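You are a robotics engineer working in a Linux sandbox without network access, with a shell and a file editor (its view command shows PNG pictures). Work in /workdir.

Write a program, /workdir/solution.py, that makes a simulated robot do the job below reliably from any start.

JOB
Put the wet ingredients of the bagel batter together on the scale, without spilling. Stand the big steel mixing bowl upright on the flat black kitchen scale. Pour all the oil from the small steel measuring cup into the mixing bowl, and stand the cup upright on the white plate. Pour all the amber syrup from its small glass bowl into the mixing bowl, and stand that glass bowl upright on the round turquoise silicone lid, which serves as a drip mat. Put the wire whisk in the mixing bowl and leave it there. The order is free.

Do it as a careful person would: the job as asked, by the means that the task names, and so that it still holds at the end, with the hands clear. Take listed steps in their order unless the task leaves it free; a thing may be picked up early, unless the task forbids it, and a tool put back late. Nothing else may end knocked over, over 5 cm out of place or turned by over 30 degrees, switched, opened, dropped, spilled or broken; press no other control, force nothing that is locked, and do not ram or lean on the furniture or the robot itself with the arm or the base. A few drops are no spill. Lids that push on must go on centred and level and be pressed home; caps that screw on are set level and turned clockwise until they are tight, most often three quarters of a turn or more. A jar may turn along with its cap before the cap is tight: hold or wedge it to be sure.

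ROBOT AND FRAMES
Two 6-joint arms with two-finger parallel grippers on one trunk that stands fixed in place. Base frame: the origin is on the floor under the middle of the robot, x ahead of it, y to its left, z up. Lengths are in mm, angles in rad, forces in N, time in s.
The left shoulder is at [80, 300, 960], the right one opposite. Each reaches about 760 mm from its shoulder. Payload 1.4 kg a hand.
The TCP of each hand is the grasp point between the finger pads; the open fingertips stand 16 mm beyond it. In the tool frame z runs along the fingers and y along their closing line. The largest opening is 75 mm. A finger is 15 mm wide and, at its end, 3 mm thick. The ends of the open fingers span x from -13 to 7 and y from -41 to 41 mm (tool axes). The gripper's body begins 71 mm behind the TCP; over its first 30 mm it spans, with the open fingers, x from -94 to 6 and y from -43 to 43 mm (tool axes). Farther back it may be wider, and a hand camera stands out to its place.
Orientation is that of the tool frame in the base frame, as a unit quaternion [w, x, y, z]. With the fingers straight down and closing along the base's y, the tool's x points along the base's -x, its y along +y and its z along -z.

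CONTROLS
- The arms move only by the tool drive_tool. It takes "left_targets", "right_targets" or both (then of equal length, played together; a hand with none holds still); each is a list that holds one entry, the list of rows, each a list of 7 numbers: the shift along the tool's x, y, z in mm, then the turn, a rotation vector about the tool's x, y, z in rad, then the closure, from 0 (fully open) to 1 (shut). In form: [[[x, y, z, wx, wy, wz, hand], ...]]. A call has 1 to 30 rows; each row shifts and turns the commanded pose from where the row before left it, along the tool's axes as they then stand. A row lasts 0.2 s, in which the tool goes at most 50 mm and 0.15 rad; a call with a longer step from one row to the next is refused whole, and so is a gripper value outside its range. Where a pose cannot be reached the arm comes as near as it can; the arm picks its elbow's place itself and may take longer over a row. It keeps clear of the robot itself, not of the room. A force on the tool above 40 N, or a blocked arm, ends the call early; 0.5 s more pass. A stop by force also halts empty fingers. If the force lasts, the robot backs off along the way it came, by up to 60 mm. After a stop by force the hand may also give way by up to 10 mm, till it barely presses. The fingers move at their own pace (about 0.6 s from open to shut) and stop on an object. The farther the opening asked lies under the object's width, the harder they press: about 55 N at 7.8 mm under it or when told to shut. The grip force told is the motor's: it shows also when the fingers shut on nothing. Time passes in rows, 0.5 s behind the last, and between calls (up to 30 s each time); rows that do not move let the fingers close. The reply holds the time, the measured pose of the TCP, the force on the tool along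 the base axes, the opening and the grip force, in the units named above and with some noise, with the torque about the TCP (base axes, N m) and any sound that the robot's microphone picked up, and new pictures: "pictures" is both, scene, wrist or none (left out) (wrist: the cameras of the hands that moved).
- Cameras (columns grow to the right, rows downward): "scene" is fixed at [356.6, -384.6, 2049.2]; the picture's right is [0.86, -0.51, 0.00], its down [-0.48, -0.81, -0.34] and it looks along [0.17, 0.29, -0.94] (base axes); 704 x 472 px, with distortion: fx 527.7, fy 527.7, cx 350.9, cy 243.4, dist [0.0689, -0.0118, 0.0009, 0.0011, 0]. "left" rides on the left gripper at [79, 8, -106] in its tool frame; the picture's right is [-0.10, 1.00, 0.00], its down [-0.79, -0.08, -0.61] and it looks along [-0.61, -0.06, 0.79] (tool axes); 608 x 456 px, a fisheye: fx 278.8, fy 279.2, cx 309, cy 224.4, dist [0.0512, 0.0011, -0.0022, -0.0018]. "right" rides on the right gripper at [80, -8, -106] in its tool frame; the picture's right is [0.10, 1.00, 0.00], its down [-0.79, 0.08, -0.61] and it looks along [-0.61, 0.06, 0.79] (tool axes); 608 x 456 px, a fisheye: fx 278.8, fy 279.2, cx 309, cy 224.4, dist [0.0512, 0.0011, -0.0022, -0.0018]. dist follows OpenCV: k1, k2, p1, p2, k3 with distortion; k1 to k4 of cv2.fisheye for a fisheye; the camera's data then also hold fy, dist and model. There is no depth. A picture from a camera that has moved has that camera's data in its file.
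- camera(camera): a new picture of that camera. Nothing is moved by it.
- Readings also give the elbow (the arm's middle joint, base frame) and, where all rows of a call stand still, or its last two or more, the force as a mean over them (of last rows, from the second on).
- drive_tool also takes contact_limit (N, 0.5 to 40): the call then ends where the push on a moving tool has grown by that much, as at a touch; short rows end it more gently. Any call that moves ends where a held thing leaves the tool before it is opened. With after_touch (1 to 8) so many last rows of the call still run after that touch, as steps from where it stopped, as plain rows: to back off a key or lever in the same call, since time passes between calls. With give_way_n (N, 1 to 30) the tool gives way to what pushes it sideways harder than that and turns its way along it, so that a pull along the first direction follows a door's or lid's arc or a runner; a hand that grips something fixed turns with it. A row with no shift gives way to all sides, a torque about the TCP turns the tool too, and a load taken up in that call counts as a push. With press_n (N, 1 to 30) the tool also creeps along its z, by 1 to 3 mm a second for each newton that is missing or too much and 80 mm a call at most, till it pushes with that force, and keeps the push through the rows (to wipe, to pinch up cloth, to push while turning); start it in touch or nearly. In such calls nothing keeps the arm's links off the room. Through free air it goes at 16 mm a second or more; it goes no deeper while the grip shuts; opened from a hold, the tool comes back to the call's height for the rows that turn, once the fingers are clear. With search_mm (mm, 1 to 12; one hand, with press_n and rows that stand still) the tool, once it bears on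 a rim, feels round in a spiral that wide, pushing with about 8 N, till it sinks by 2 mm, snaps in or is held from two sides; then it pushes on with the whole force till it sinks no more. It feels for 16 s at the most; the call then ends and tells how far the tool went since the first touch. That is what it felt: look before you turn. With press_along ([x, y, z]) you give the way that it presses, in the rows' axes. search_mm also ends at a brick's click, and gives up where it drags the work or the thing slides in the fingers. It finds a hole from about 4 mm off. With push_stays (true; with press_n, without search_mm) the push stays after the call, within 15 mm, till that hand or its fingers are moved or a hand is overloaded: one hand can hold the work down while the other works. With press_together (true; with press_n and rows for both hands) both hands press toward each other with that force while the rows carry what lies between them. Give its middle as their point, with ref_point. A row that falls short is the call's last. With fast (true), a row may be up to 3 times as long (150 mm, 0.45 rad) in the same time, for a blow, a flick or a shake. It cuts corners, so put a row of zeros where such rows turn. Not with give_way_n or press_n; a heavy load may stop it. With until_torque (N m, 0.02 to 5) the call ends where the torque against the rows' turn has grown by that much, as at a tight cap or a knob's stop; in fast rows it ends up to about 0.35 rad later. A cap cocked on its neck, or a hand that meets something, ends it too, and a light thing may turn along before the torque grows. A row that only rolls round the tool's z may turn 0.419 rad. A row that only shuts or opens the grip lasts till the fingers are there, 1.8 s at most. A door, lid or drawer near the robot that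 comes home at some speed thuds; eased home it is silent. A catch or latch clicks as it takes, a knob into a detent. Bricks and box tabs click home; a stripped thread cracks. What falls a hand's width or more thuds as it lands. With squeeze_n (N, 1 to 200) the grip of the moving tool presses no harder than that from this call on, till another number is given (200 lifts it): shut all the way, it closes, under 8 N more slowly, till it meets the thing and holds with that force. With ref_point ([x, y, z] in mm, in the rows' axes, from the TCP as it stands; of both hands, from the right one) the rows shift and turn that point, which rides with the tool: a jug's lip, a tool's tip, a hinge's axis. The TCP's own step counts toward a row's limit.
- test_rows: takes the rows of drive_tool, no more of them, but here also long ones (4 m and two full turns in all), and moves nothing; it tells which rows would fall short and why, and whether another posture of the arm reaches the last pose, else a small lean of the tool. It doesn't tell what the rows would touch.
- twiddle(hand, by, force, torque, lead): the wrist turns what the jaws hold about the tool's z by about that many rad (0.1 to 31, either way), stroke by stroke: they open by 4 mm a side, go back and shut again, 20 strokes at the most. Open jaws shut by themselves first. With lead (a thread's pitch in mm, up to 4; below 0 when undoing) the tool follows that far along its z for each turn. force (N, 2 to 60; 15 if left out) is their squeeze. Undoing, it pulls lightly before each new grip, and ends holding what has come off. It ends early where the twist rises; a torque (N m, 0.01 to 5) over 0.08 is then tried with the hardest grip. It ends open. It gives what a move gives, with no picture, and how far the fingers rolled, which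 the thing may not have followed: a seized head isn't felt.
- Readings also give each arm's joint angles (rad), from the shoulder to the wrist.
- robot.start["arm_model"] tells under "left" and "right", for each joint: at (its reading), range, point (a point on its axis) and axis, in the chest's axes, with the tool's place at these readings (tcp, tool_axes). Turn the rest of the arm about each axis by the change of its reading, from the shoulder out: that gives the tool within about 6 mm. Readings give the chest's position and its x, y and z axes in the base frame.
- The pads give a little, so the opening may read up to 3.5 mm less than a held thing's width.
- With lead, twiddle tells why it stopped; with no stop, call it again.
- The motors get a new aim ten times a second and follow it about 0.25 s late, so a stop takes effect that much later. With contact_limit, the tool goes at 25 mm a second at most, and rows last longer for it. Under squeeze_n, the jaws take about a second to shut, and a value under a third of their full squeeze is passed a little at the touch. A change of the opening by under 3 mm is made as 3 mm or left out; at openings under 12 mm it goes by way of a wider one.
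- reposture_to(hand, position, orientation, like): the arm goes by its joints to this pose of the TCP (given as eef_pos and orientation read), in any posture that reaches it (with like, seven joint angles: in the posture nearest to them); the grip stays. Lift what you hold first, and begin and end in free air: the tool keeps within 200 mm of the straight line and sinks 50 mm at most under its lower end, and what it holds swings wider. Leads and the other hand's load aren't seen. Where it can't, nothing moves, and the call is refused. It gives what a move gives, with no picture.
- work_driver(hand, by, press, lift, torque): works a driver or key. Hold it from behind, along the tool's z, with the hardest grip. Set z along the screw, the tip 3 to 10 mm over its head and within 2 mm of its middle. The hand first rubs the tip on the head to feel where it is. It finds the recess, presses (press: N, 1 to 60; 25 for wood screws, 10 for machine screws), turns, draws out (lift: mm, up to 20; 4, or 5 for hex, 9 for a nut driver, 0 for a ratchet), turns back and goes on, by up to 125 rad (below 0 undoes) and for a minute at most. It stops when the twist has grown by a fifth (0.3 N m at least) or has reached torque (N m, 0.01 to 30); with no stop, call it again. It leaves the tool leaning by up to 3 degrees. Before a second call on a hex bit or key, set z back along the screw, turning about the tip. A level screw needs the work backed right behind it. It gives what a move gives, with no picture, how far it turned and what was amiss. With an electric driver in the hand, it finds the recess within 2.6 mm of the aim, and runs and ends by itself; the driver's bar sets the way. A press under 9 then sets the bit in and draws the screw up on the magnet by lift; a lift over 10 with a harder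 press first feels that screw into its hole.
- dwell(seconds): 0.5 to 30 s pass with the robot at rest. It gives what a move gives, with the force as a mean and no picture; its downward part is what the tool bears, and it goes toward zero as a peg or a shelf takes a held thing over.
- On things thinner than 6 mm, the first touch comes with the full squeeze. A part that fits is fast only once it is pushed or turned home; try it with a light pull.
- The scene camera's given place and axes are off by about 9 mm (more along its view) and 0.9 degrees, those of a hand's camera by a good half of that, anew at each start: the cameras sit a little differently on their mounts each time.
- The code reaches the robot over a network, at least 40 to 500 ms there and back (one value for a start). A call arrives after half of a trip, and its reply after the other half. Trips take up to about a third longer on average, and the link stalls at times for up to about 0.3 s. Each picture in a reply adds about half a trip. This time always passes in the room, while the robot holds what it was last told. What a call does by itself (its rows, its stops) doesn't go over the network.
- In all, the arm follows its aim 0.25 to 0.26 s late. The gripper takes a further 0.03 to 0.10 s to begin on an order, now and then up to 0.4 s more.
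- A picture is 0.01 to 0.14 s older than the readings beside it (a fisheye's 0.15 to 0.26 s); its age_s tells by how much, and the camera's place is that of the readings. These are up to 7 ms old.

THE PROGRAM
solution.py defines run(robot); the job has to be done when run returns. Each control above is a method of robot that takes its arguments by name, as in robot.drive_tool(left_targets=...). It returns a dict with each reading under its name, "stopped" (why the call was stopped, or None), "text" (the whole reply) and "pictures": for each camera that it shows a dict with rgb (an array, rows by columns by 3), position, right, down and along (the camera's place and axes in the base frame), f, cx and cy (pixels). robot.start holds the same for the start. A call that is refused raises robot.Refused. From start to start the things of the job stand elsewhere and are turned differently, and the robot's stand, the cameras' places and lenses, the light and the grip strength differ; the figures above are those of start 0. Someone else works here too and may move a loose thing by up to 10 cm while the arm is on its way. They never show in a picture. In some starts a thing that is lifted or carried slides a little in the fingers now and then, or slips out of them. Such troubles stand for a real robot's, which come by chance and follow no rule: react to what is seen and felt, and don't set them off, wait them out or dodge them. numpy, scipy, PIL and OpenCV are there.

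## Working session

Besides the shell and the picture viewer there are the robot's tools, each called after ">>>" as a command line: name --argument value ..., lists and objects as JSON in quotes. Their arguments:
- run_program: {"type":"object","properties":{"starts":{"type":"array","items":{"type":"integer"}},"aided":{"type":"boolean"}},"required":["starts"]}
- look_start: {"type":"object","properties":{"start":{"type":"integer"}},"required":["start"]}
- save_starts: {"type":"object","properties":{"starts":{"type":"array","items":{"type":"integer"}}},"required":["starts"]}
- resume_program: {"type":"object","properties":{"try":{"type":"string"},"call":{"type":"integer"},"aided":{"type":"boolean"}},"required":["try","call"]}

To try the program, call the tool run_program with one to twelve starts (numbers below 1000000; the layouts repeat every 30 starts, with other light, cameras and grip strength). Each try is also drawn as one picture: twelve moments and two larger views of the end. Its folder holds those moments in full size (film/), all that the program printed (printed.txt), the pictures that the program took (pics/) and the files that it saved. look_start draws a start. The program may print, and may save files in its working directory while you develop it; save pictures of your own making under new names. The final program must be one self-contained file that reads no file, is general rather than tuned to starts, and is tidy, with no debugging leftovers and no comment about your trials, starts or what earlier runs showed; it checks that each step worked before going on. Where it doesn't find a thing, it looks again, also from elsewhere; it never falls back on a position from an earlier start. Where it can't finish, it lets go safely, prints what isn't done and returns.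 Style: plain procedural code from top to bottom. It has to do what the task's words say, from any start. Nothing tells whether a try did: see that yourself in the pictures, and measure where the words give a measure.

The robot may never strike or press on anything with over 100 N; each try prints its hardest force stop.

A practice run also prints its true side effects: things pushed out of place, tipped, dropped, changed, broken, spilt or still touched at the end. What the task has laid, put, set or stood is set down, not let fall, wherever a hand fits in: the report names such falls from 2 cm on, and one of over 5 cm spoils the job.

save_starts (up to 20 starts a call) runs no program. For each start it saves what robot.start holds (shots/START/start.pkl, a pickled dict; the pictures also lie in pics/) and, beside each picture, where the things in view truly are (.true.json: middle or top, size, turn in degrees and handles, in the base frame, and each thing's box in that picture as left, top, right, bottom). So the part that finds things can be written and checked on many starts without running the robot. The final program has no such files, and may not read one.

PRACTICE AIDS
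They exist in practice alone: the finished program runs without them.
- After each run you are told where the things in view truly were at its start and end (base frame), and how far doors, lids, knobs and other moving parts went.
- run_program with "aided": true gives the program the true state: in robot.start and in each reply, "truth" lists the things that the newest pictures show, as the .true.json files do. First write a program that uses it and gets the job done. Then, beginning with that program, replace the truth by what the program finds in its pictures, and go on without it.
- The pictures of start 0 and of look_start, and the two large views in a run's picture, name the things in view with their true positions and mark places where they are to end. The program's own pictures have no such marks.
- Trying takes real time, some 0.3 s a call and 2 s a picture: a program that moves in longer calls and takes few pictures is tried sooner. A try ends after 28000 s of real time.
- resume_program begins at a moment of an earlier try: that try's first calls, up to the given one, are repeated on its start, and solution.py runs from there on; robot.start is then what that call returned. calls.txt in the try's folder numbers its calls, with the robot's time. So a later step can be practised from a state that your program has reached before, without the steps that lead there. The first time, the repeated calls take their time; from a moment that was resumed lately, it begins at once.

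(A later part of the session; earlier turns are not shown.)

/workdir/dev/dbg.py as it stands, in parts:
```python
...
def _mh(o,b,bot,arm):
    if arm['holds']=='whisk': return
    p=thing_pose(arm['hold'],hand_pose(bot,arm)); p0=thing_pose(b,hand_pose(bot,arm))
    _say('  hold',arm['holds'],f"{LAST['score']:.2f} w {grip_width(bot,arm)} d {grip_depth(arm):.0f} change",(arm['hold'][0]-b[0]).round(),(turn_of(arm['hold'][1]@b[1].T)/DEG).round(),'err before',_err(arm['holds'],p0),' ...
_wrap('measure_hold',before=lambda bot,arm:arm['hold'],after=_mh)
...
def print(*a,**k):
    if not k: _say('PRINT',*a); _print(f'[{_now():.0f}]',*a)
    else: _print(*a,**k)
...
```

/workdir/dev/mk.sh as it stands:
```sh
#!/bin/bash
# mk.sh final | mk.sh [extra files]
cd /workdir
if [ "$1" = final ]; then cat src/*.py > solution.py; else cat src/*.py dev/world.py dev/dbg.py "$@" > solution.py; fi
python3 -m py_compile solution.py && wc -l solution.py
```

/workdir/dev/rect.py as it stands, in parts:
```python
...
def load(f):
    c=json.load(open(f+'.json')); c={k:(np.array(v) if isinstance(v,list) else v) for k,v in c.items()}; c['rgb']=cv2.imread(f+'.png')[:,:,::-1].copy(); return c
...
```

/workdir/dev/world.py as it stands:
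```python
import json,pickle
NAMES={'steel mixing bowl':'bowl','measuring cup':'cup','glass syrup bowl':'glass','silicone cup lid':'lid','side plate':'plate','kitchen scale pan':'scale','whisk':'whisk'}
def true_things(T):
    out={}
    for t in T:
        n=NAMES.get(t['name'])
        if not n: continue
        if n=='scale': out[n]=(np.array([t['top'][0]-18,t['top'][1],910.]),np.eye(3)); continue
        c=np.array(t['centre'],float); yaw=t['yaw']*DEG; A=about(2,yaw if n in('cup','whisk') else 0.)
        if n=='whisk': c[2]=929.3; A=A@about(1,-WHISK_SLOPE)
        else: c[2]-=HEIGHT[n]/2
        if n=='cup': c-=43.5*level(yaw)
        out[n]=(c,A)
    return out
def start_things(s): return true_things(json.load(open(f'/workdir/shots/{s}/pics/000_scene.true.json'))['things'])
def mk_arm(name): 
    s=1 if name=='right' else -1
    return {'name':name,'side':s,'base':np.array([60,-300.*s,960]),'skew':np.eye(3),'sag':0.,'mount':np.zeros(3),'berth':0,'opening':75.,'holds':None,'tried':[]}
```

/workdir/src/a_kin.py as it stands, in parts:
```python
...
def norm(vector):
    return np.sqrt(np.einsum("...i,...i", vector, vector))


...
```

View /workdir/dev/m0.png

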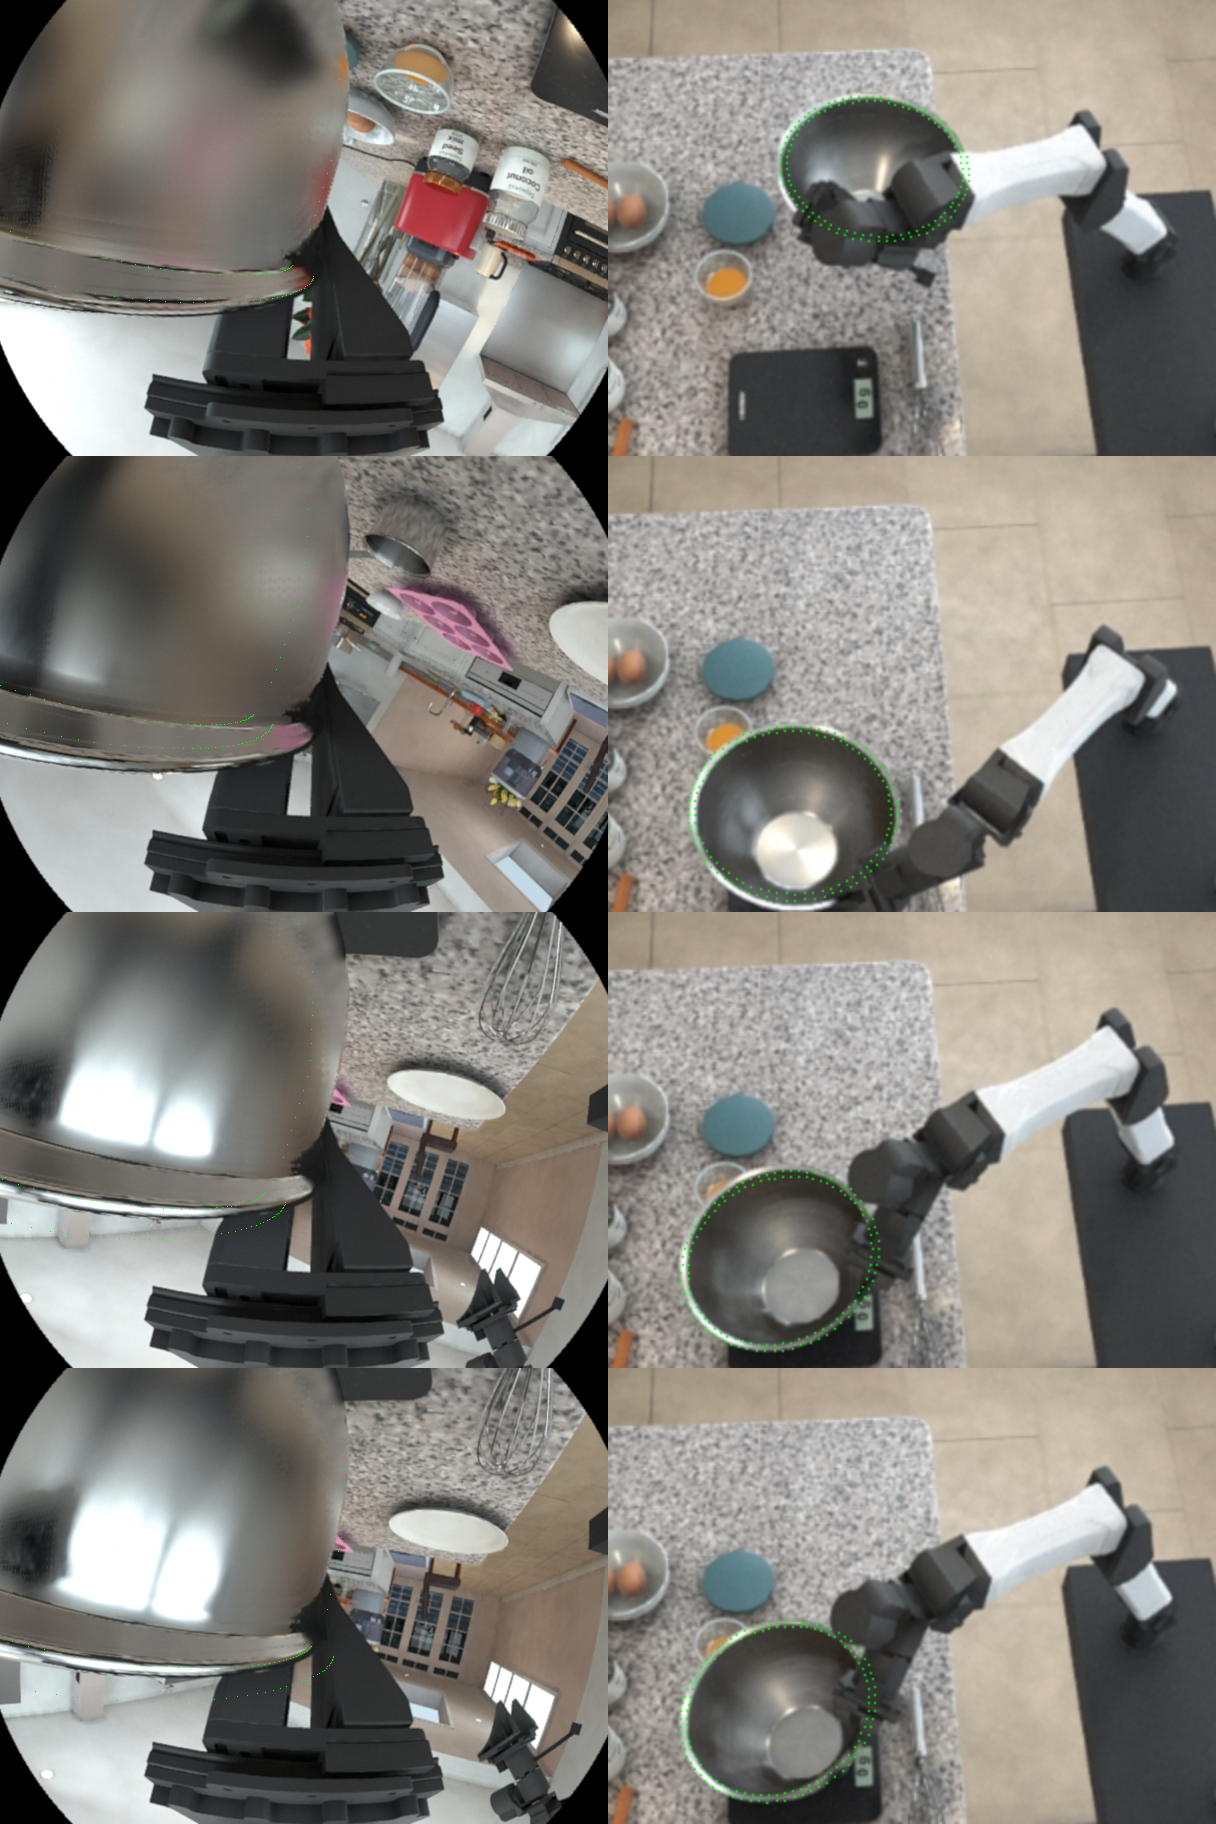

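```bash
cd /workdir && dev/mk.sh final; ls -d runs/*/dbg.txt | awk -F/ '{print substr($2,1,3)}' | uniq -c | tr '\n' ' '; echo; grep -a "mount right\|mount left" runs/075_start374/dbg.txt;  grep -a "hold bowl" runs/0[4-7]*/dbg.txt | cut -c6-200 | sed "s/dbg.txt//; s/err before/eb/; s/'foot_top_z.*//; s/{'yaw[^,]*,//" | awk '{print}' | tail -120
```

```text
1454 solution.py
      4 015       6 016       5 021       6 022       8 023       1 024       3 025       4 026       1 027       1 028       6 029       1 030       6 031       4 034       8 035       1 038       8 039       1 042       1 043      11 044      12 047      12 048       1 051       4 052       6 062       4 063       1 064       1 065       1 066       1 067       1 068       1 069       1 070       1 071       1 075 
[  8.0] mount left [ 1.2  4.5 -3.2]
[ 16.0] mount right [-4.4  1.3  9.8]
044_start126/:[116.7]   hold bowl 0.58 w 6.6 d 11 change [ 16. -15.  -1.] [ 4.  5. -3.] eb [ 7. -2.  3.] after [ -3.  -5. -17.] tilt 5->3  'tilt': 7, 
044_start136/:[ 87.8]   hold bowl 0.60 w 7.7 d 24 change [ 5. 17. -3.] [-1. -0.  2.] eb [-3. -6.  1.] after [ 4. 11.  4.] tilt 2->0  'tilt': 2, 
044_start136/:[100.0]   hold bowl 0.58 w 7.7 d 19 change [ 19. -35.   2.] [  8.   5. -10.] eb [ 6. 15. 10.] after [-13.  -3. -20.] tilt 5->8  'tilt': 2, 
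044_start62/:[ 86.1]   hold bowl 0.66 w 7.9 d 20 change [ 4. 13.  8.] [-3.  1.  3.] eb [-1.  2.  5.] after [ 3. 12. -6.] tilt 3->7  'tilt': 4, 
044_start62/:[ 96.7]   hold bowl 0.65 w 7.9 d 18 change [-3. -4.  1.] [ 1.  1. -3.] eb [ 8.  8. -4.] after [11.  5. -1.] tilt 5->4  'tilt': 5, 
044_start71/:[ 86.6]   hold bowl 0.56 w 12.8 d 27 change [-12. -19.  -3.] [ 3.  0. -5.] eb [ -3.  20. -32.] after [  2.   6. -16.] tilt 4->3  'tilt': 13, 
044_start71/:[ 99.8]   hold bowl 0.63 w 12.8 d 26 change [  2. -11. -17.] [ 1.  6. -4.] eb [ 3. 15. -9.] after [-6. -1. -1.] tilt 6->3  'tilt': 10, 
044_start71/:[198.5]   hold bowl 0.64 w 12.5 d 24 change [-19.  36.  -1.] [-9. -6. 10.] eb [ -6. -18. -22.] after [ 5. 11.  5.] tilt 3->12  'tilt': 9, 
044_start71/:[214.7]   hold bowl 0.70 w 12.5 d 25 change [  5. -10.  -5.] [ 1.  1. -1.] eb [ 8. -6.  2.] after [-0.  2. -2.] tilt 7->5  'tilt': 4, 
044_start71/:[450.2]   hold bowl 0.61 w 12.8 d 23 change [ -1. -28. -17.] [ 3.  4. -8.] eb [ -7.  13. -19.] after [-10. -14.  -2.] tilt 4->7  'tilt': 6, 
044_start71/:[466.2]   hold bowl 0.64 w 12.8 d 26 change [ -8. -17.   1.] [ 2. -3. -3.] eb [-2.  6. -7.] after [ 8. -6.  3.] tilt 5->9  'tilt': 10, 
044_start73/:[ 90.7]   hold bowl 0.56 w 13.0 d 26 change [ -9.  28. -19.] [-6. -0. 10.] eb [ 12. -23. -29.] after [-5. -4. -4.] tilt 5->7  'tilt': 10, 
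044_start73/:[102.7]   hold bowl 0.51 w 6.2 d 26 change [ -8. -34.  17.] [ 2. -5. -4.] eb [ 7. 28. 45.] after [ 2. -9. 35.] tilt 5->7  'tilt': 13, 
044_start73/:[137.2]   hold bowl 0.52 w 6.2 d 22 change [ 6. -6. -1.] [ 0. -1. -1.] eb [10. -6. 36.] after [  5. -10.  30.] tilt 6->6  'tilt': 8, 
044_start73/:[243.4]   hold bowl 0.60 w 7.8 d 27 change [3. 6. 1.] [ 1. -1. -2.] eb [-7.  5. 10.] after [-2.  9.  8.] tilt 3->5  'tilt': 5, 
044_start73/:[253.6]   hold bowl 0.62 w 7.8 d 16 change [ 23. -25.   4.] [ 8.  5. -7.] eb [ 9. 11. 10.] after [ -6.  10. -22.] tilt 6->8  'tilt': 5, 
044_start80/:[ 97.1]   hold bowl 0.56 w 14.8 d 30 change [-25.  44. -12.] [-9. -2. 12.] eb [-13. -10. -35.] after [11. 12.  5.] tilt 2->13  'tilt': 14, 
044_start80/:[108.6]   hold bowl 0.62 w 14.8 d 31 change [-7.  6.  4.] [-1. -1.  1.] eb [5. 9. 5.] after [11. 14. 10.] tilt 8->10  'tilt': 8, 
044_start81/:[ 91.5]   hold bowl 0.56 w 6.5 d 29 change [-36. -11.  18.] [ 8. -8. -6.] eb [-0. -2.  8.] after [17. 28. 30.] tilt 2->11  'tilt': 3, 
044_start81/:[103.4]   hold bowl 0.58 w 6.5 d 26 change [ 14.  17. -12.] [-2.  3.  2.] eb [12. 28. 33.] after [-8. 16. 25.] tilt 5->1  'tilt': 9, 
044_start81/:[204.1]   hold bowl 0.65 w 6.5 d 20 change [ 1. -0. 14.] [-0. -2.  2.] eb [-8.  4.  3.] after [ 3.  2. -5.] tilt 3->4  'tilt': 2, 
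044_start81/:[214.0]   hold bowl 0.63 w 6.2 d 16 change [10. 14.  1.] [-5.  4.  4.] eb [ 7. -4. -4.] after [  3.   6. -18.] tilt 5->4  'tilt': 6, 
044_start82/:[ 82.9]   hold bowl 0.62 w 14.1 d 25 change [ -4.   2. -10.] [-1.  2.  4.] eb [ -7. -15. -24.] after [-13. -14. -15.] tilt 3->2  'tilt': 10, 
044_start82/:[ 94.2]   hold bowl 0.68 w 14.1 d 27 change [-4.  7.  1.] [-1. -1.  2.] eb [-6. -7. -6.] after [-2. -3. -0.] tilt 5->7  'tilt': 12, 
044_start82/:[185.6]   hold bowl 0.66 w 7.0 d 21 change [ 1. 11.  9.] [-0. -4.  3.] eb [-4. -0. 11.] after [-1. 10.  2.] tilt 3->6  'tilt': 7, 
044_start82/:[194.4]   hold bowl 0.69 w 7.0 d 17 change [ 3. -1.  1.] [-0.  2. -1.] eb [ 3. -1.  2.] after [ 3. -3. -0.] tilt 6->6  'tilt': 3, 
044_start83/:[ 89.5]   hold bowl 0.61 w 7.7 d 21 change [-11.  -6.  18.] [-1. -4. -1.] eb [ -5. -13.   5.] after [ 17. -14.   4.] tilt 5->7  'tilt': 3, 
044_start83/:[107.7]   hold bowl 0.52 w 7.7 d 25 change [ 12.  33. -12.] [-2. -1.  2.] eb [ -1. -24.  17.] after [27. -2. 29.] tilt 8->11  'tilt': 3, 
044_start83/:[351.6]   hold bowl 0.57 w 12.5 d 23 change [-19.  30.   0.] [-8. -3. 10.] eb [-18.  -5. -12.] after [  5. -18.  13.] tilt 3->10  'tilt': 4, 
044_start83/:[368.8]   hold bowl 0.68 w 12.5 d 23 change [  5. -15. -12.] [-0.  0.  0.] eb [ 9.  6. 15.] after [-4. -9. 14.] tilt 5->5  'tilt': 3, 
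047_start240/:[ 84.6]   hold bowl 0.65 w 7.7 d 27 change [ -3. -11.  14.] [ 0. -2.  1.] eb [ 5. 11.  3.] after [ 8. -7.  1.] tilt 6->7  'tilt': 5, 
047_start240/:[103.9]   hold bowl 0.67 w 7.2 d 36 change [-20.   4.   2.] [ 3. -6. -0.] eb [15.  6. 15.] after [ 4. 18. 27.] tilt 7->12  'tilt': 5, 
047_start240/:[204.5]   hold bowl 0.65 w 6.0 d 15 change [17.  1.  3.] [-1.  0.  2.] eb [-7.  6.  9.] after [-9. -2. -6.] tilt 3->5  'tilt': 2, 
047_start240/:[216.4]   hold bowl 0.65 w 6.0 d 18 change [-3. -1.  1.] [ 0. -1.  1.] eb [-1. -2. -6.] after [ 1. -0. -3.] tilt 5->7  'tilt': 7, 
047_start241/:[ 81.3]   hold bowl 0.62 w 6.4 d 20 change [ 9. -1.  1.] [ 2.  3. -1.] eb [-3.  1. -2.] after [ -6.   3. -10.] tilt 4->6  'tilt': 3, 
047_start241/:[ 91.5]   hold bowl 0.52 w 6.4 d 19 change [ 4. -1. -2.] [ 2.  3. -0.] eb [ 3.  3. -7.] after [-0.  3. -9.] tilt 6->6  'tilt': 8, 
047_start241/:[319.7]   hold bowl 0.56 w 6.5 d 27 change [-9. 10. -4.] [ 1.  1. -3.] eb [4. 5. 9.] after [14. 13. 15.] tilt 3->1  'tilt': 7, 
047_start241/:[332.1]   hold bowl 0.60 w 6.5 d 15 change [  9. -13.   6.] [ 1.  1. -3.] eb [10. 13. 12.] after [12. -3.  5.] tilt 5->4  'tilt': 10, 
047_start242/:[ 84.1]   hold bowl 0.59 w 7.3 d 26 change [-20.  -9.  14.] [ 5. -5. -3.] eb [-1.  3.  5.] after [19. 13. 17.] tilt 2->6  'tilt': 4, 
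047_start242/:[ 95.5]   hold bowl 0.61 w 7.3 d 27 change [ 4. -1. -5.] [-0.  0.  0.] eb [18. 11. 18.] after [14.  6. 18.] tilt 6->6  'tilt': 6, 
047_start244/:[103.6]   hold bowl 0.58 w 14.0 d 35 change [-17.  27.  -8.] [-5. -1.  7.] eb [  2. -14. -25.] after [3. 5. 1.] tilt 3->6  'tilt': 11, 
047_start244/:[119.1]   hold bowl 0.64 w 14.0 d 32 change [ 3.  8. -6.] [-2.  0.  2.] eb [ 6.  4. 11.] after [-2. 11. 13.] tilt 6->7  'tilt': 9, 
047_start245/:[ 86.0]   hold bowl 0.66 w 7.2 d 16 change [ 3.  4. 14.] [-0. -1.  1.] eb [-1.  5.  9.] after [ 9.  6. -1.] tilt 4->5  'tilt': 6, 
047_start245/:[ 97.5]   hold bowl 0.67 w 7.2 d 15 change [ 2. -5.  0.] [ 0.  0. -0.] eb [ 8. 11.  4.] after [12.  7.  4.] tilt 5->5  'tilt': 2, 
047_start246/:[ 87.2]   hold bowl 0.71 w 7.4 d 22 change [-1. 17.  0.] [-2.  1.  3.] eb [ 2. -3.  5.] after [ 4. 13. 11.] tilt 2->1  'tilt': 4, 
047_start246/:[ 99.7]   hold bowl 0.63 w 7.4 d 19 change [ 11. -21.   1.] [ 4.  3. -5.] eb [ 8. 13. 15.] after [ 3. -3. -1.] tilt 5->4  'tilt': 5, 
047_start247/:[ 86.1]   hold bowl 0.60 w 6.8 d 15 change [19.  7. -2.] [-4.  6.  2.] eb [-4.  1. -1.] after [-15.  -3. -16.] tilt 3->9  'tilt': 3, 
047_start247/:[ 97.7]   hold bowl 0.64 w 6.8 d 13 change [2. 0. 1.] [-0.  0.  0.] eb [  3.  -5. -15.] after [  4.  -5. -17.] tilt 5->5  'tilt': 9, 
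047_start248/:[ 95.3]   hold bowl 0.69 w 7.0 d 21 change [ 1. -4. 10.] [-1.  2.  0.] eb [3. 4. 4.] after [10. -2. -1.] tilt 4->5  'tilt': 4, 
047_start248/:[107.6]   hold bowl 0.62 w 7.0 d 21 change [ 16.   3. -11.] [-4.  6.  3.] eb [16.  4.  1.] after [ 4. -7. -9.] tilt 5->5  'tilt': 5, 
047_start249/:[ 84.3]   hold bowl 0.57 w 6.3 d 15 change [  6. -21.   5.] [ 1. -1. -3.] eb [-8. -3.  4.] after [-10. -20. -10.] tilt 3->6  'tilt': 3, 
047_start249/:[ 95.7]   hold bowl 0.56 w 6.3 d 11 change [ -4. -15.   4.] [ 1.  2. -0.] eb [ -9. -23. -10.] after [ -7. -38. -14.] tilt 7->6  'tilt': 4, 
047_start249/:[350.5]   hold bowl 0.62 w 13.2 d 16 change [  6. -48.  -8.] [ 3.  5. -8.] eb [  2.  17. -28.] after [-12. -28. -14.] tilt 3->7  'tilt': 11, 
047_start249/:[365.8]   hold bowl 0.47 w 13.2 d 28 change [  3.  34. -12.] [-4.  1.  7.] eb [ 17. -13. -12.] after [-15.   3. -17.] tilt 5->9  'tilt': 12, 
047_start249/:[447.9]   hold bowl 0.67 w 12.6 d 28 change [-17.  39.  -4.] [-8. -4.  9.] eb [-28.  -3. -26.] after [ 2. 10.  1.] tilt 4->9  'tilt': 9, 
047_start249/:[458.4]   hold bowl 0.68 w 12.6 d 26 change [ 6. -7.  5.] [ 2.  0. -2.] eb [-2. -1.  1.] after [-6. -4. -8.] tilt 5->5  'tilt': 4, 
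047_start250/:[122.3]   hold bowl 0.62 w 6.0 d 13 change [  9. -14.   6.] [ 2.  3. -2.] eb [-2.  2.  1.] after [-11.  -3. -14.] tilt 2->6  'tilt': 3, 
047_start250/:[135.3]   hold bowl 0.66 w 6.0 d 11 change [ 3.  0. -3.] [0. 2. 1.] eb [  3.   0. -16.] after [  2.   4. -17.] tilt 7->8  'tilt': 9, 
047_start250/:[233.9]   hold bowl 0.62 w 7.2 d 28 change [-8. -3.  4.] [ 1. -2. -1.] eb [-2.  0.  5.] after [ 4.  6. 11.] tilt 3->2  'tilt': 5, 
047_start250/:[249.3]   hold bowl 0.65 w 7.2 d 27 change [  6.  23. -18.] [-2.  2.  1.] eb [11. -6. 13.] after [ 9. 23.  9.] tilt 5->5  'tilt': 6, 
047_start250/:[515.4]   hold bowl 0.66 w 15.6 d 24 change [ -8. -25.  -1.] [ 3.  1. -6.] eb [  4.  17. -20.] after [-1. -5. -5.] tilt 3->4  'tilt': 6, 
047_start250/:[531.7]   hold bowl 0.58 w 15.6 d 20 change [ 20.  -8. -14.] [-2.  4.  2.] eb [ 8.  4. -8.] after [ -3. -17. -18.] tilt 6->3  'tilt': 9, 
047_start251/:[ 86.0]   hold bowl 0.63 w 12.8 d 28 change [-22. -40. -12.] [  9.  -3. -12.] eb [ -1.  21. -37.] after [ -1. -10.  -1.] tilt 4->12  'tilt': 13, 'foot_t
047_start251/:[100.5]   hold bowl 0.64 w 12.8 d 31 change [-6.  1. -1.] [ 1. -1. -1.] eb [ 2. -6.  6.] after [ 4. -4. 12.] tilt 7->8  'tilt': 2, 
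047_start251/:[336.8]   hold bowl 0.61 w 13.0 d 26 change [ -5. -18.  -4.] [ 4. -1. -6.] eb [  7.  14. -24.] after [ -1.  -0. -13.] tilt 4->4  'tilt': 9, 
047_start251/:[355.6]   hold bowl 0.63 w 13.0 d 29 change [-14.  -8.   4.] [ 3. -2. -3.] eb [-1. 11. -5.] after [11. 12.  7.] tilt 6->9  'tilt': 6, 
047_start252/:[100.2]   hold bowl 0.57 w 6.1 d 14 change [12.  9.  5.] [-3.  4.  2.] eb [3. 1. 4.] after [ -0.   6. -11.] tilt 3->7  'tilt': 5, 
047_start252/:[113.4]   hold bowl 0.67 w 6.0 d 24 change [-17.  -5.   6.] [ 4. -9.  0.] eb [ 7.  1. -8.] after [17.  7.  7.] tilt 6->15  'tilt': 12, 
048_start253/:[ 99.6]   hold bowl 0.55 w 13.4 d 34 change [-18.  35.  -9.] [-9. -8.  8.] eb [  2. -20. -24.] after [0. 7. 5.] tilt 5->13  'tilt': 11, 
048_start253/:[114.1]   hold bowl 0.66 w 13.4 d 35 change [-4. -8.  1.] [-1. -2.  1.] eb [ 1. 20. 23.] after [ 1. 12. 24.] tilt 6->9  'tilt': 2, 
048_start254/:[107.0]   hold bowl 0.61 w 8.0 d 19 change [14. -3.  1.] [-2.  2.  2.] eb [-0.  8.  1.] after [-6.  2. -9.] tilt 4->6  'tilt': 3, 
048_start254/:[121.7]   hold bowl 0.64 w 8.0 d 23 change [-4.  5.  1.] [-0. -1.  1.] eb [ 2. -3. -6.] after [ 2.  3. -5.] tilt 6->7  'tilt': 7, 
048_start255/:[ 89.3]   hold bowl 0.68 w 7.2 d 16 change [ 7. 14.  9.] [-2. -0.  3.] eb [-2.  1.  8.] after [-2. 12. -6.] tilt 3->7  'tilt': 6, 
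048_start255/:[102.7]   hold bowl 0.63 w 7.2 d 10 change [ 18.  18. -13.] [-5.  5.  4.] eb [3. 9. 1.] after [-11.  -9. -16.] tilt 6->2  'tilt': 5, 
048_start256/:[ 93.6]   hold bowl 0.65 w 6.3 d 19 change [ 3. 18.  7.] [-2.  1.  3.] eb [-1. -3.  6.] after [-11.   8.  -6.] tilt 2->6  'tilt': 3, 
048_start256/:[105.3]   hold bowl 0.68 w 6.3 d 17 change [ -8. -18.  10.] [ 3. -1. -4.] eb [-1.  9. -4.] after [18. 13.  6.] tilt 5->10  'tilt': 7, 
048_start257/:[ 92.1]   hold bowl 0.64 w 6.0 d 21 change [-13.  -3.  24.] [ 3. -8.  1.] eb [-2. -8. 12.] after [12. 16. 11.] tilt 1->8  'tilt': 6, 
048_start257/:[105.7]   hold bowl 0.70 w 6.0 d 15 change [13. 11. -6.] [-3.  4.  1.] eb [15.  9. 12.] after [4. 0. 1.] tilt 6->1  'tilt': 4, 
048_start258/:[ 97.6]   hold bowl 0.65 w 6.1 d 19 change [8. 8. 4.] [-3.  2.  2.] eb [4. 9. 3.] after [ 4. 14. -8.] tilt 5->8  'tilt': 4, 
048_start258/:[109.8]   hold bowl 0.64 w 6.1 d 16 change [ 8. 11. -5.] [-4.  5.  2.] eb [ 6.  8. -3.] after [ -5.   9. -12.] tilt 5->5  'tilt': 7, 
048_start259/:[100.1]   hold bowl 0.66 w 6.1 d 25 change [-10.  10.  -3.] [ 5. -6. -3.] eb [3. 8. 7.] after [13. 16. 14.] tilt 5->8  'tilt': 5, 
048_start259/:[122.4]   hold bowl 0.58 w 6.1 d 17 change [ -2. -16.  19.] [ 0.  1. -1.] eb [-12.  12.  25.] after [11. 19. 22.] tilt 5->5  'tilt': 6, 
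048_start260/:[104.5]   hold bowl 0.65 w 7.8 d 18 change [ 7. 19.  9.] [-3. -0.  4.] eb [ 0. -5. 10.] after [-10.   7.  -6.] tilt 2->7  'tilt': 7, 
048_start260/:[118.4]   hold bowl 0.65 w 7.8 d 25 change [-16. -24.   6.] [ 5. -3. -4.] eb [-2.  6. -2.] after [15. 17. 19.] tilt 5->12  'tilt': 5, 
048_start261/:[ 94.2]   hold bowl 0.68 w 7.3 d 18 change [  5. -10.   9.] [ 2.  1. -2.] eb [-2. -1. 14.] after [-0. -8.  2.] tilt 2->6  'tilt': 7, 
048_start261/:[107.3]   hold bowl 0.70 w 7.3 d 18 change [-1.  2. -1.] [-1. -0.  1.] eb [10. -2.  7.] after [10. -1.  9.] tilt 6->7  'tilt': 3, 
048_start262/:[ 92.6]   hold bowl 0.58 w 14.3 d 24 change [ -0. -11. -16.] [ 1.  6. -5.] eb [ -5.  19. -16.] after [-13.   5.  -4.] tilt 3->6  'tilt': 6, 
048_start262/:[104.6]   hold bowl 0.65 w 14.3 d 21 change [-1. -6.  7.] [ 1. -1. -1.] eb [-8. 15.  4.] after [ 1. 17.  5.] tilt 5->6  'tilt': 11, 
048_start263/:[ 93.3]   hold bowl 0.59 w 13.4 d 26 change [  1. -19.  -8.] [ 3. -4. -3.] eb [ -6.  23. -19.] after [ -9.   5. -11.] tilt 4->6  'tilt': 10, 
048_start263/:[105.9]   hold bowl 0.67 w 13.2 d 31 change [-18.   3.   8.] [ 2. -3. -1.] eb [-2. -0.  4.] after [-1. 17. 13.] tilt 6->9  'tilt': 7, 
048_start264/:[ 92.1]   hold bowl 0.69 w 7.0 d 20 change [ 14. -15.  -3.] [ 6.  5. -5.] eb [-2.  5.  3.] after [-16.   2. -11.] tilt 2->11  'tilt': 6, 
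048_start264/:[104.4]   hold bowl 0.61 w 7.0 d 18 change [ 2.  0. -0.] [-1. -1.  0.] eb [ -1.  -1. -10.] after [ -1.   1. -12.] tilt 8->8  'tilt': 11, 
048_start264/:[353.2]   hold bowl 0.71 w 7.3 d 22 change [  7. -20.  12.] [ 4.  1. -6.] eb [-5. 11.  4.] after [-15.  -2. -14.] tilt 3->10  'tilt': 4, 
048_start264/:[368.0]   hold bowl 0.63 w 7.3 d 24 change [  3.  11. -11.] [-0.  2.  3.] eb [  5.  -2. -23.] after [  6.  11. -14.] tilt 6->9  'tilt': 13, 
052_start231/:[ 80.9]   hold bowl 0.66 w 6.5 d 24 change [-3.  0.  6.] [-0.  0.  0.] eb [ 3. -2.  6.] after [6. 4. 5.] tilt 2->3  'tilt': 6, 
052_start231/:[ 91.7]   hold bowl 0.65 w 6.5 d 16 change [ 9. 16. -2.] [-3.  6.  1.] eb [11.  5. 10.] after [-2.  7. -2.] tilt 5->3  'tilt': 2, 
052_start64805/:[160.2]   hold bowl 0.67 w 6.4 d 26 change [-3. 15.  5.] [-2. -2.  2.] eb [ 3. -6.  3.] after [ 4. 10.  7.] tilt 5->4  'tilt': 5, 
052_start64805/:[171.8]   hold bowl 0.69 w 6.4 d 22 change [ 0. -5.  4.] [-1. -2. -0.] eb [10. 12. 18.] after [11.  7. 14.] tilt 5->7  'tilt': 1, 
052_start7106/:[ 59.2]   hold bowl 0.60 w 6.2 d 29 change [-7. -6.  1.] [ 2. -3. -1.] eb [4. 5. 2.] after [ 6. -1.  9.] tilt 4->5  'tilt': 4, 
052_start7106/:[ 70.8]   hold bowl 0.68 w 6.2 d 21 change [13. 13.  0.] [-3.  3.  3.] eb [ 6.  5. 11.] after [-3. 12. -4.] tilt 5->6  'tilt': 4, 
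052_start9117/:[116.1]   hold bowl 0.62 w 15.2 d 34 change [-15. -42. -10.] [ 6.  1. -9.] eb [  8.  23. -38.] after [ -5. -11.  -9.] tilt 5->6  'tilt': 13, 'foot_top_
052_start9117/:[130.4]   hold bowl 0.63 w 14.4 d 30 change [ 4.  3. -4.] [ 0.  1. -1.] eb [ 2.  1. -0.] after [-3.  1. -2.] tilt 6->5  'tilt': 10, 
063_start305/:[ 72.6]   hold bowl 0.70 w 5.9 d 19 change [11. -5.  8.] [-1. -0.  2.] eb [-4.  2.  2.] after [ -2.  -7. -10.] tilt 3->5  'tilt': 5, 
063_start305/:[ 87.0]   hold bowl 0.57 w 5.9 d 17 change [ 18.  27. -10.] [-7.  4.  7.] eb [13. -3. -4.] after [-12.  -9. -26.] tilt 6->8  'tilt': 7, 
063_start306/:[ 66.4]   hold bowl 0.66 w 7.8 d 17 change [18. -2.  1.] [-2.  2.  2.] eb [-3. -2.  4.] after [ -2. -14. -10.] tilt 2->6  'tilt': 3, 
063_start306/:[ 78.5]   hold bowl 0.58 w 7.8 d 16 change [13. 12. -4.] [-5.  4.  5.] eb [  9. -11.  -7.] after [ -2. -15. -21.] tilt 5->6  'tilt': 7, 
063_start307/:[ 67.0]   hold bowl 0.64 w 7.7 d 21 change [-0. -2.  2.] [-0.  3. -2.] eb [4. 5. 6.] after [5. 2. 6.] tilt 5->5  'tilt': 8, 
063_start307/:[ 80.2]   hold bowl 0.69 w 7.7 d 18 change [ 8.  1. -3.] [-2.  3.  1.] eb [12. -1.  0.] after [ 6. -3. -6.] tilt 6->4  'tilt': 7, 
063_start4/:[ 66.0]   hold bowl 0.61 w 7.6 d 15 change [13. 19. -2.] [-3.  2.  3.] eb [-0. -1.  5.] after [-16.  -8. -11.] tilt 1->5  'tilt': 3, 
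063_start4/:[ 77.7]   hold bowl 0.59 w 7.6 d 23 change [-17. -37.   9.] [ 6. -6. -5.] eb [-6.  4. -0.] after [24. 13. 27.] tilt 5->15  'tilt': 6, 
064_start307/:[173.0]   hold bowl 0.68 w 12.6 d 29 change [-19. -29.  -8.] [  5.   4. -10.] eb [-15.  -1. -48.] after [  4. -13. -20.] tilt 3->10  'tilt': 13, 'foot_t
064_start307/:[182.8]   hold bowl 0.67 w 12.6 d 24 change [  8.  -5. -12.] [ 0.  3. -2.] eb [ 10.   1. -23.] after [  4. -11. -25.] tilt 7->5  'tilt': 13, 
064_start307/:[362.0]   hold bowl 0.65 w 6.1 d 23 change [-4. -8.  5.] [ 1.  1. -2.] eb [-5. -8.  1.] after [ 4. -5.  3.] tilt 6->5  'tilt': 7, 
064_start307/:[373.9]   hold bowl 0.70 w 6.1 d 27 change [-3.  5. -1.] [-1.  1.  1.] eb [14. -5.  5.] after [12.  1.  7.] tilt 6->6  'tilt': 7, 
065_start305/:[191.0]   hold bowl 0.63 w 7.0 d 17 change [18. -9. 10.] [-4.  4.  3.] eb [ -9.   7. -20.] after [ -5.  -8. -37.] tilt 4->10  'tilt': 2, 
065_start305/:[202.6]   hold bowl 0.68 w 7.0 d 43 change [-52. -19.  -7.] [ 11. -12.  -7.] eb [ 20. -20. -38.] after [30. -6. 14.] tilt 7->24  'tilt': 16, 
066_start4/:[176.9]   hold bowl 0.64 w 7.6 d 20 change [ 1. 12.  8.] [-2.  3.  1.] eb [ 2.  1. -9.] after [  7.  12. -18.] tilt 3->7  'tilt': 6, 
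066_start4/:[186.3]   hold bowl 0.61 w 7.6 d 21 change [-1. -1. -1.] [-0.  1. -1.] eb [ 20.   3. -19.] after [ 19.   2. -18.] tilt 6->5  'tilt': 7, 
075_start374/:[ 75.6]   hold bowl 0.61 w 13.7 d 29 change [-14. -43. -14.] [  5.   3. -10.] eb [-11.  17. -37.] after [ -3. -17.  -5.] tilt 3->9  'tilt': 15, 'foot_to
075_start374/:[ 86.1]   hold bowl 0.56 w 13.7 d 26 change [18. -7.  4.] [-3.  5.  4.] eb [-1. -1. -6.] after [ -2. -11. -23.] tilt 5->8  'tilt': 9, 
```

```bash
cd /workdir && nproc && cat > dev/t95.py <<'EOF'
exec(open('/workdir/dev/lib.py').read())
import re
out=[]
for d in sorted(glob.glob('/workdir/runs/0[4-7]*/log.pkl')):
    run=int(d.split('/')[3][:3])
    if run<44 or run in(64,65,66,67,68,69,70,71): continue
    try: L=pickle.load(open(d,'rb'))
    except Exception as e: print(d,e); continue
    tilts=[int(m) for m in re.findall(r"hold bowl .*?'tilt': (\d+)",open(d[:-7]+'dbg.txt',errors='ignore').read())]
    k=0; first=None; tag=None
    for a,b in zip(L,L[1:]):
        if a['kind']=='fit' and a['name']=='bowl' and tuple(a['spread'])==(5,5,10,9,9,0) and b['kind']=='scene':
            arm=[x for x in b['arms'] if x['holds']=='bowl'][0]
            new=tag is None or norm(tag-arm['taken from'][0])>0.01
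            if new: first=arm['hold']; tag=arm['taken from'][0]
            out.append(dict(src=d.split('/')[3],t=a['t'],hand=a,scene=b,arm=arm,first=first,new=new,tilt=tilts[k] if k<len(tilts) else None)); k+=1
print(len(out)); pickle.dump(out,open('/workdir/dev/bowls.pkl','wb'))
EOF
python3 dev/t95.py; ls -la dev/bowls.pkl; grep -n "def outline" -A36 src/d_cam.py | head -5
```

```text
2
117
-rw-r--r-- 1 agent agent 224002232 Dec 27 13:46 dev/bowls.pkl
82:def outline(name, eye):
83-    """Arcs of a thing's outline in its own frame, for each eye (eyes x arcs x points x 3); NaN where hidden."""
84-    if name == "scale":
85-        sides = np.array([[[-98, 84, 16], [98, 84, 16]], [[109, -73, 16], [109, 73, 16.0]]])
86-        return straight_arcs(np.vstack([sides, sides * [-1, -1, 1]]), 3).reshape(1, -1, ARC, 3)
```

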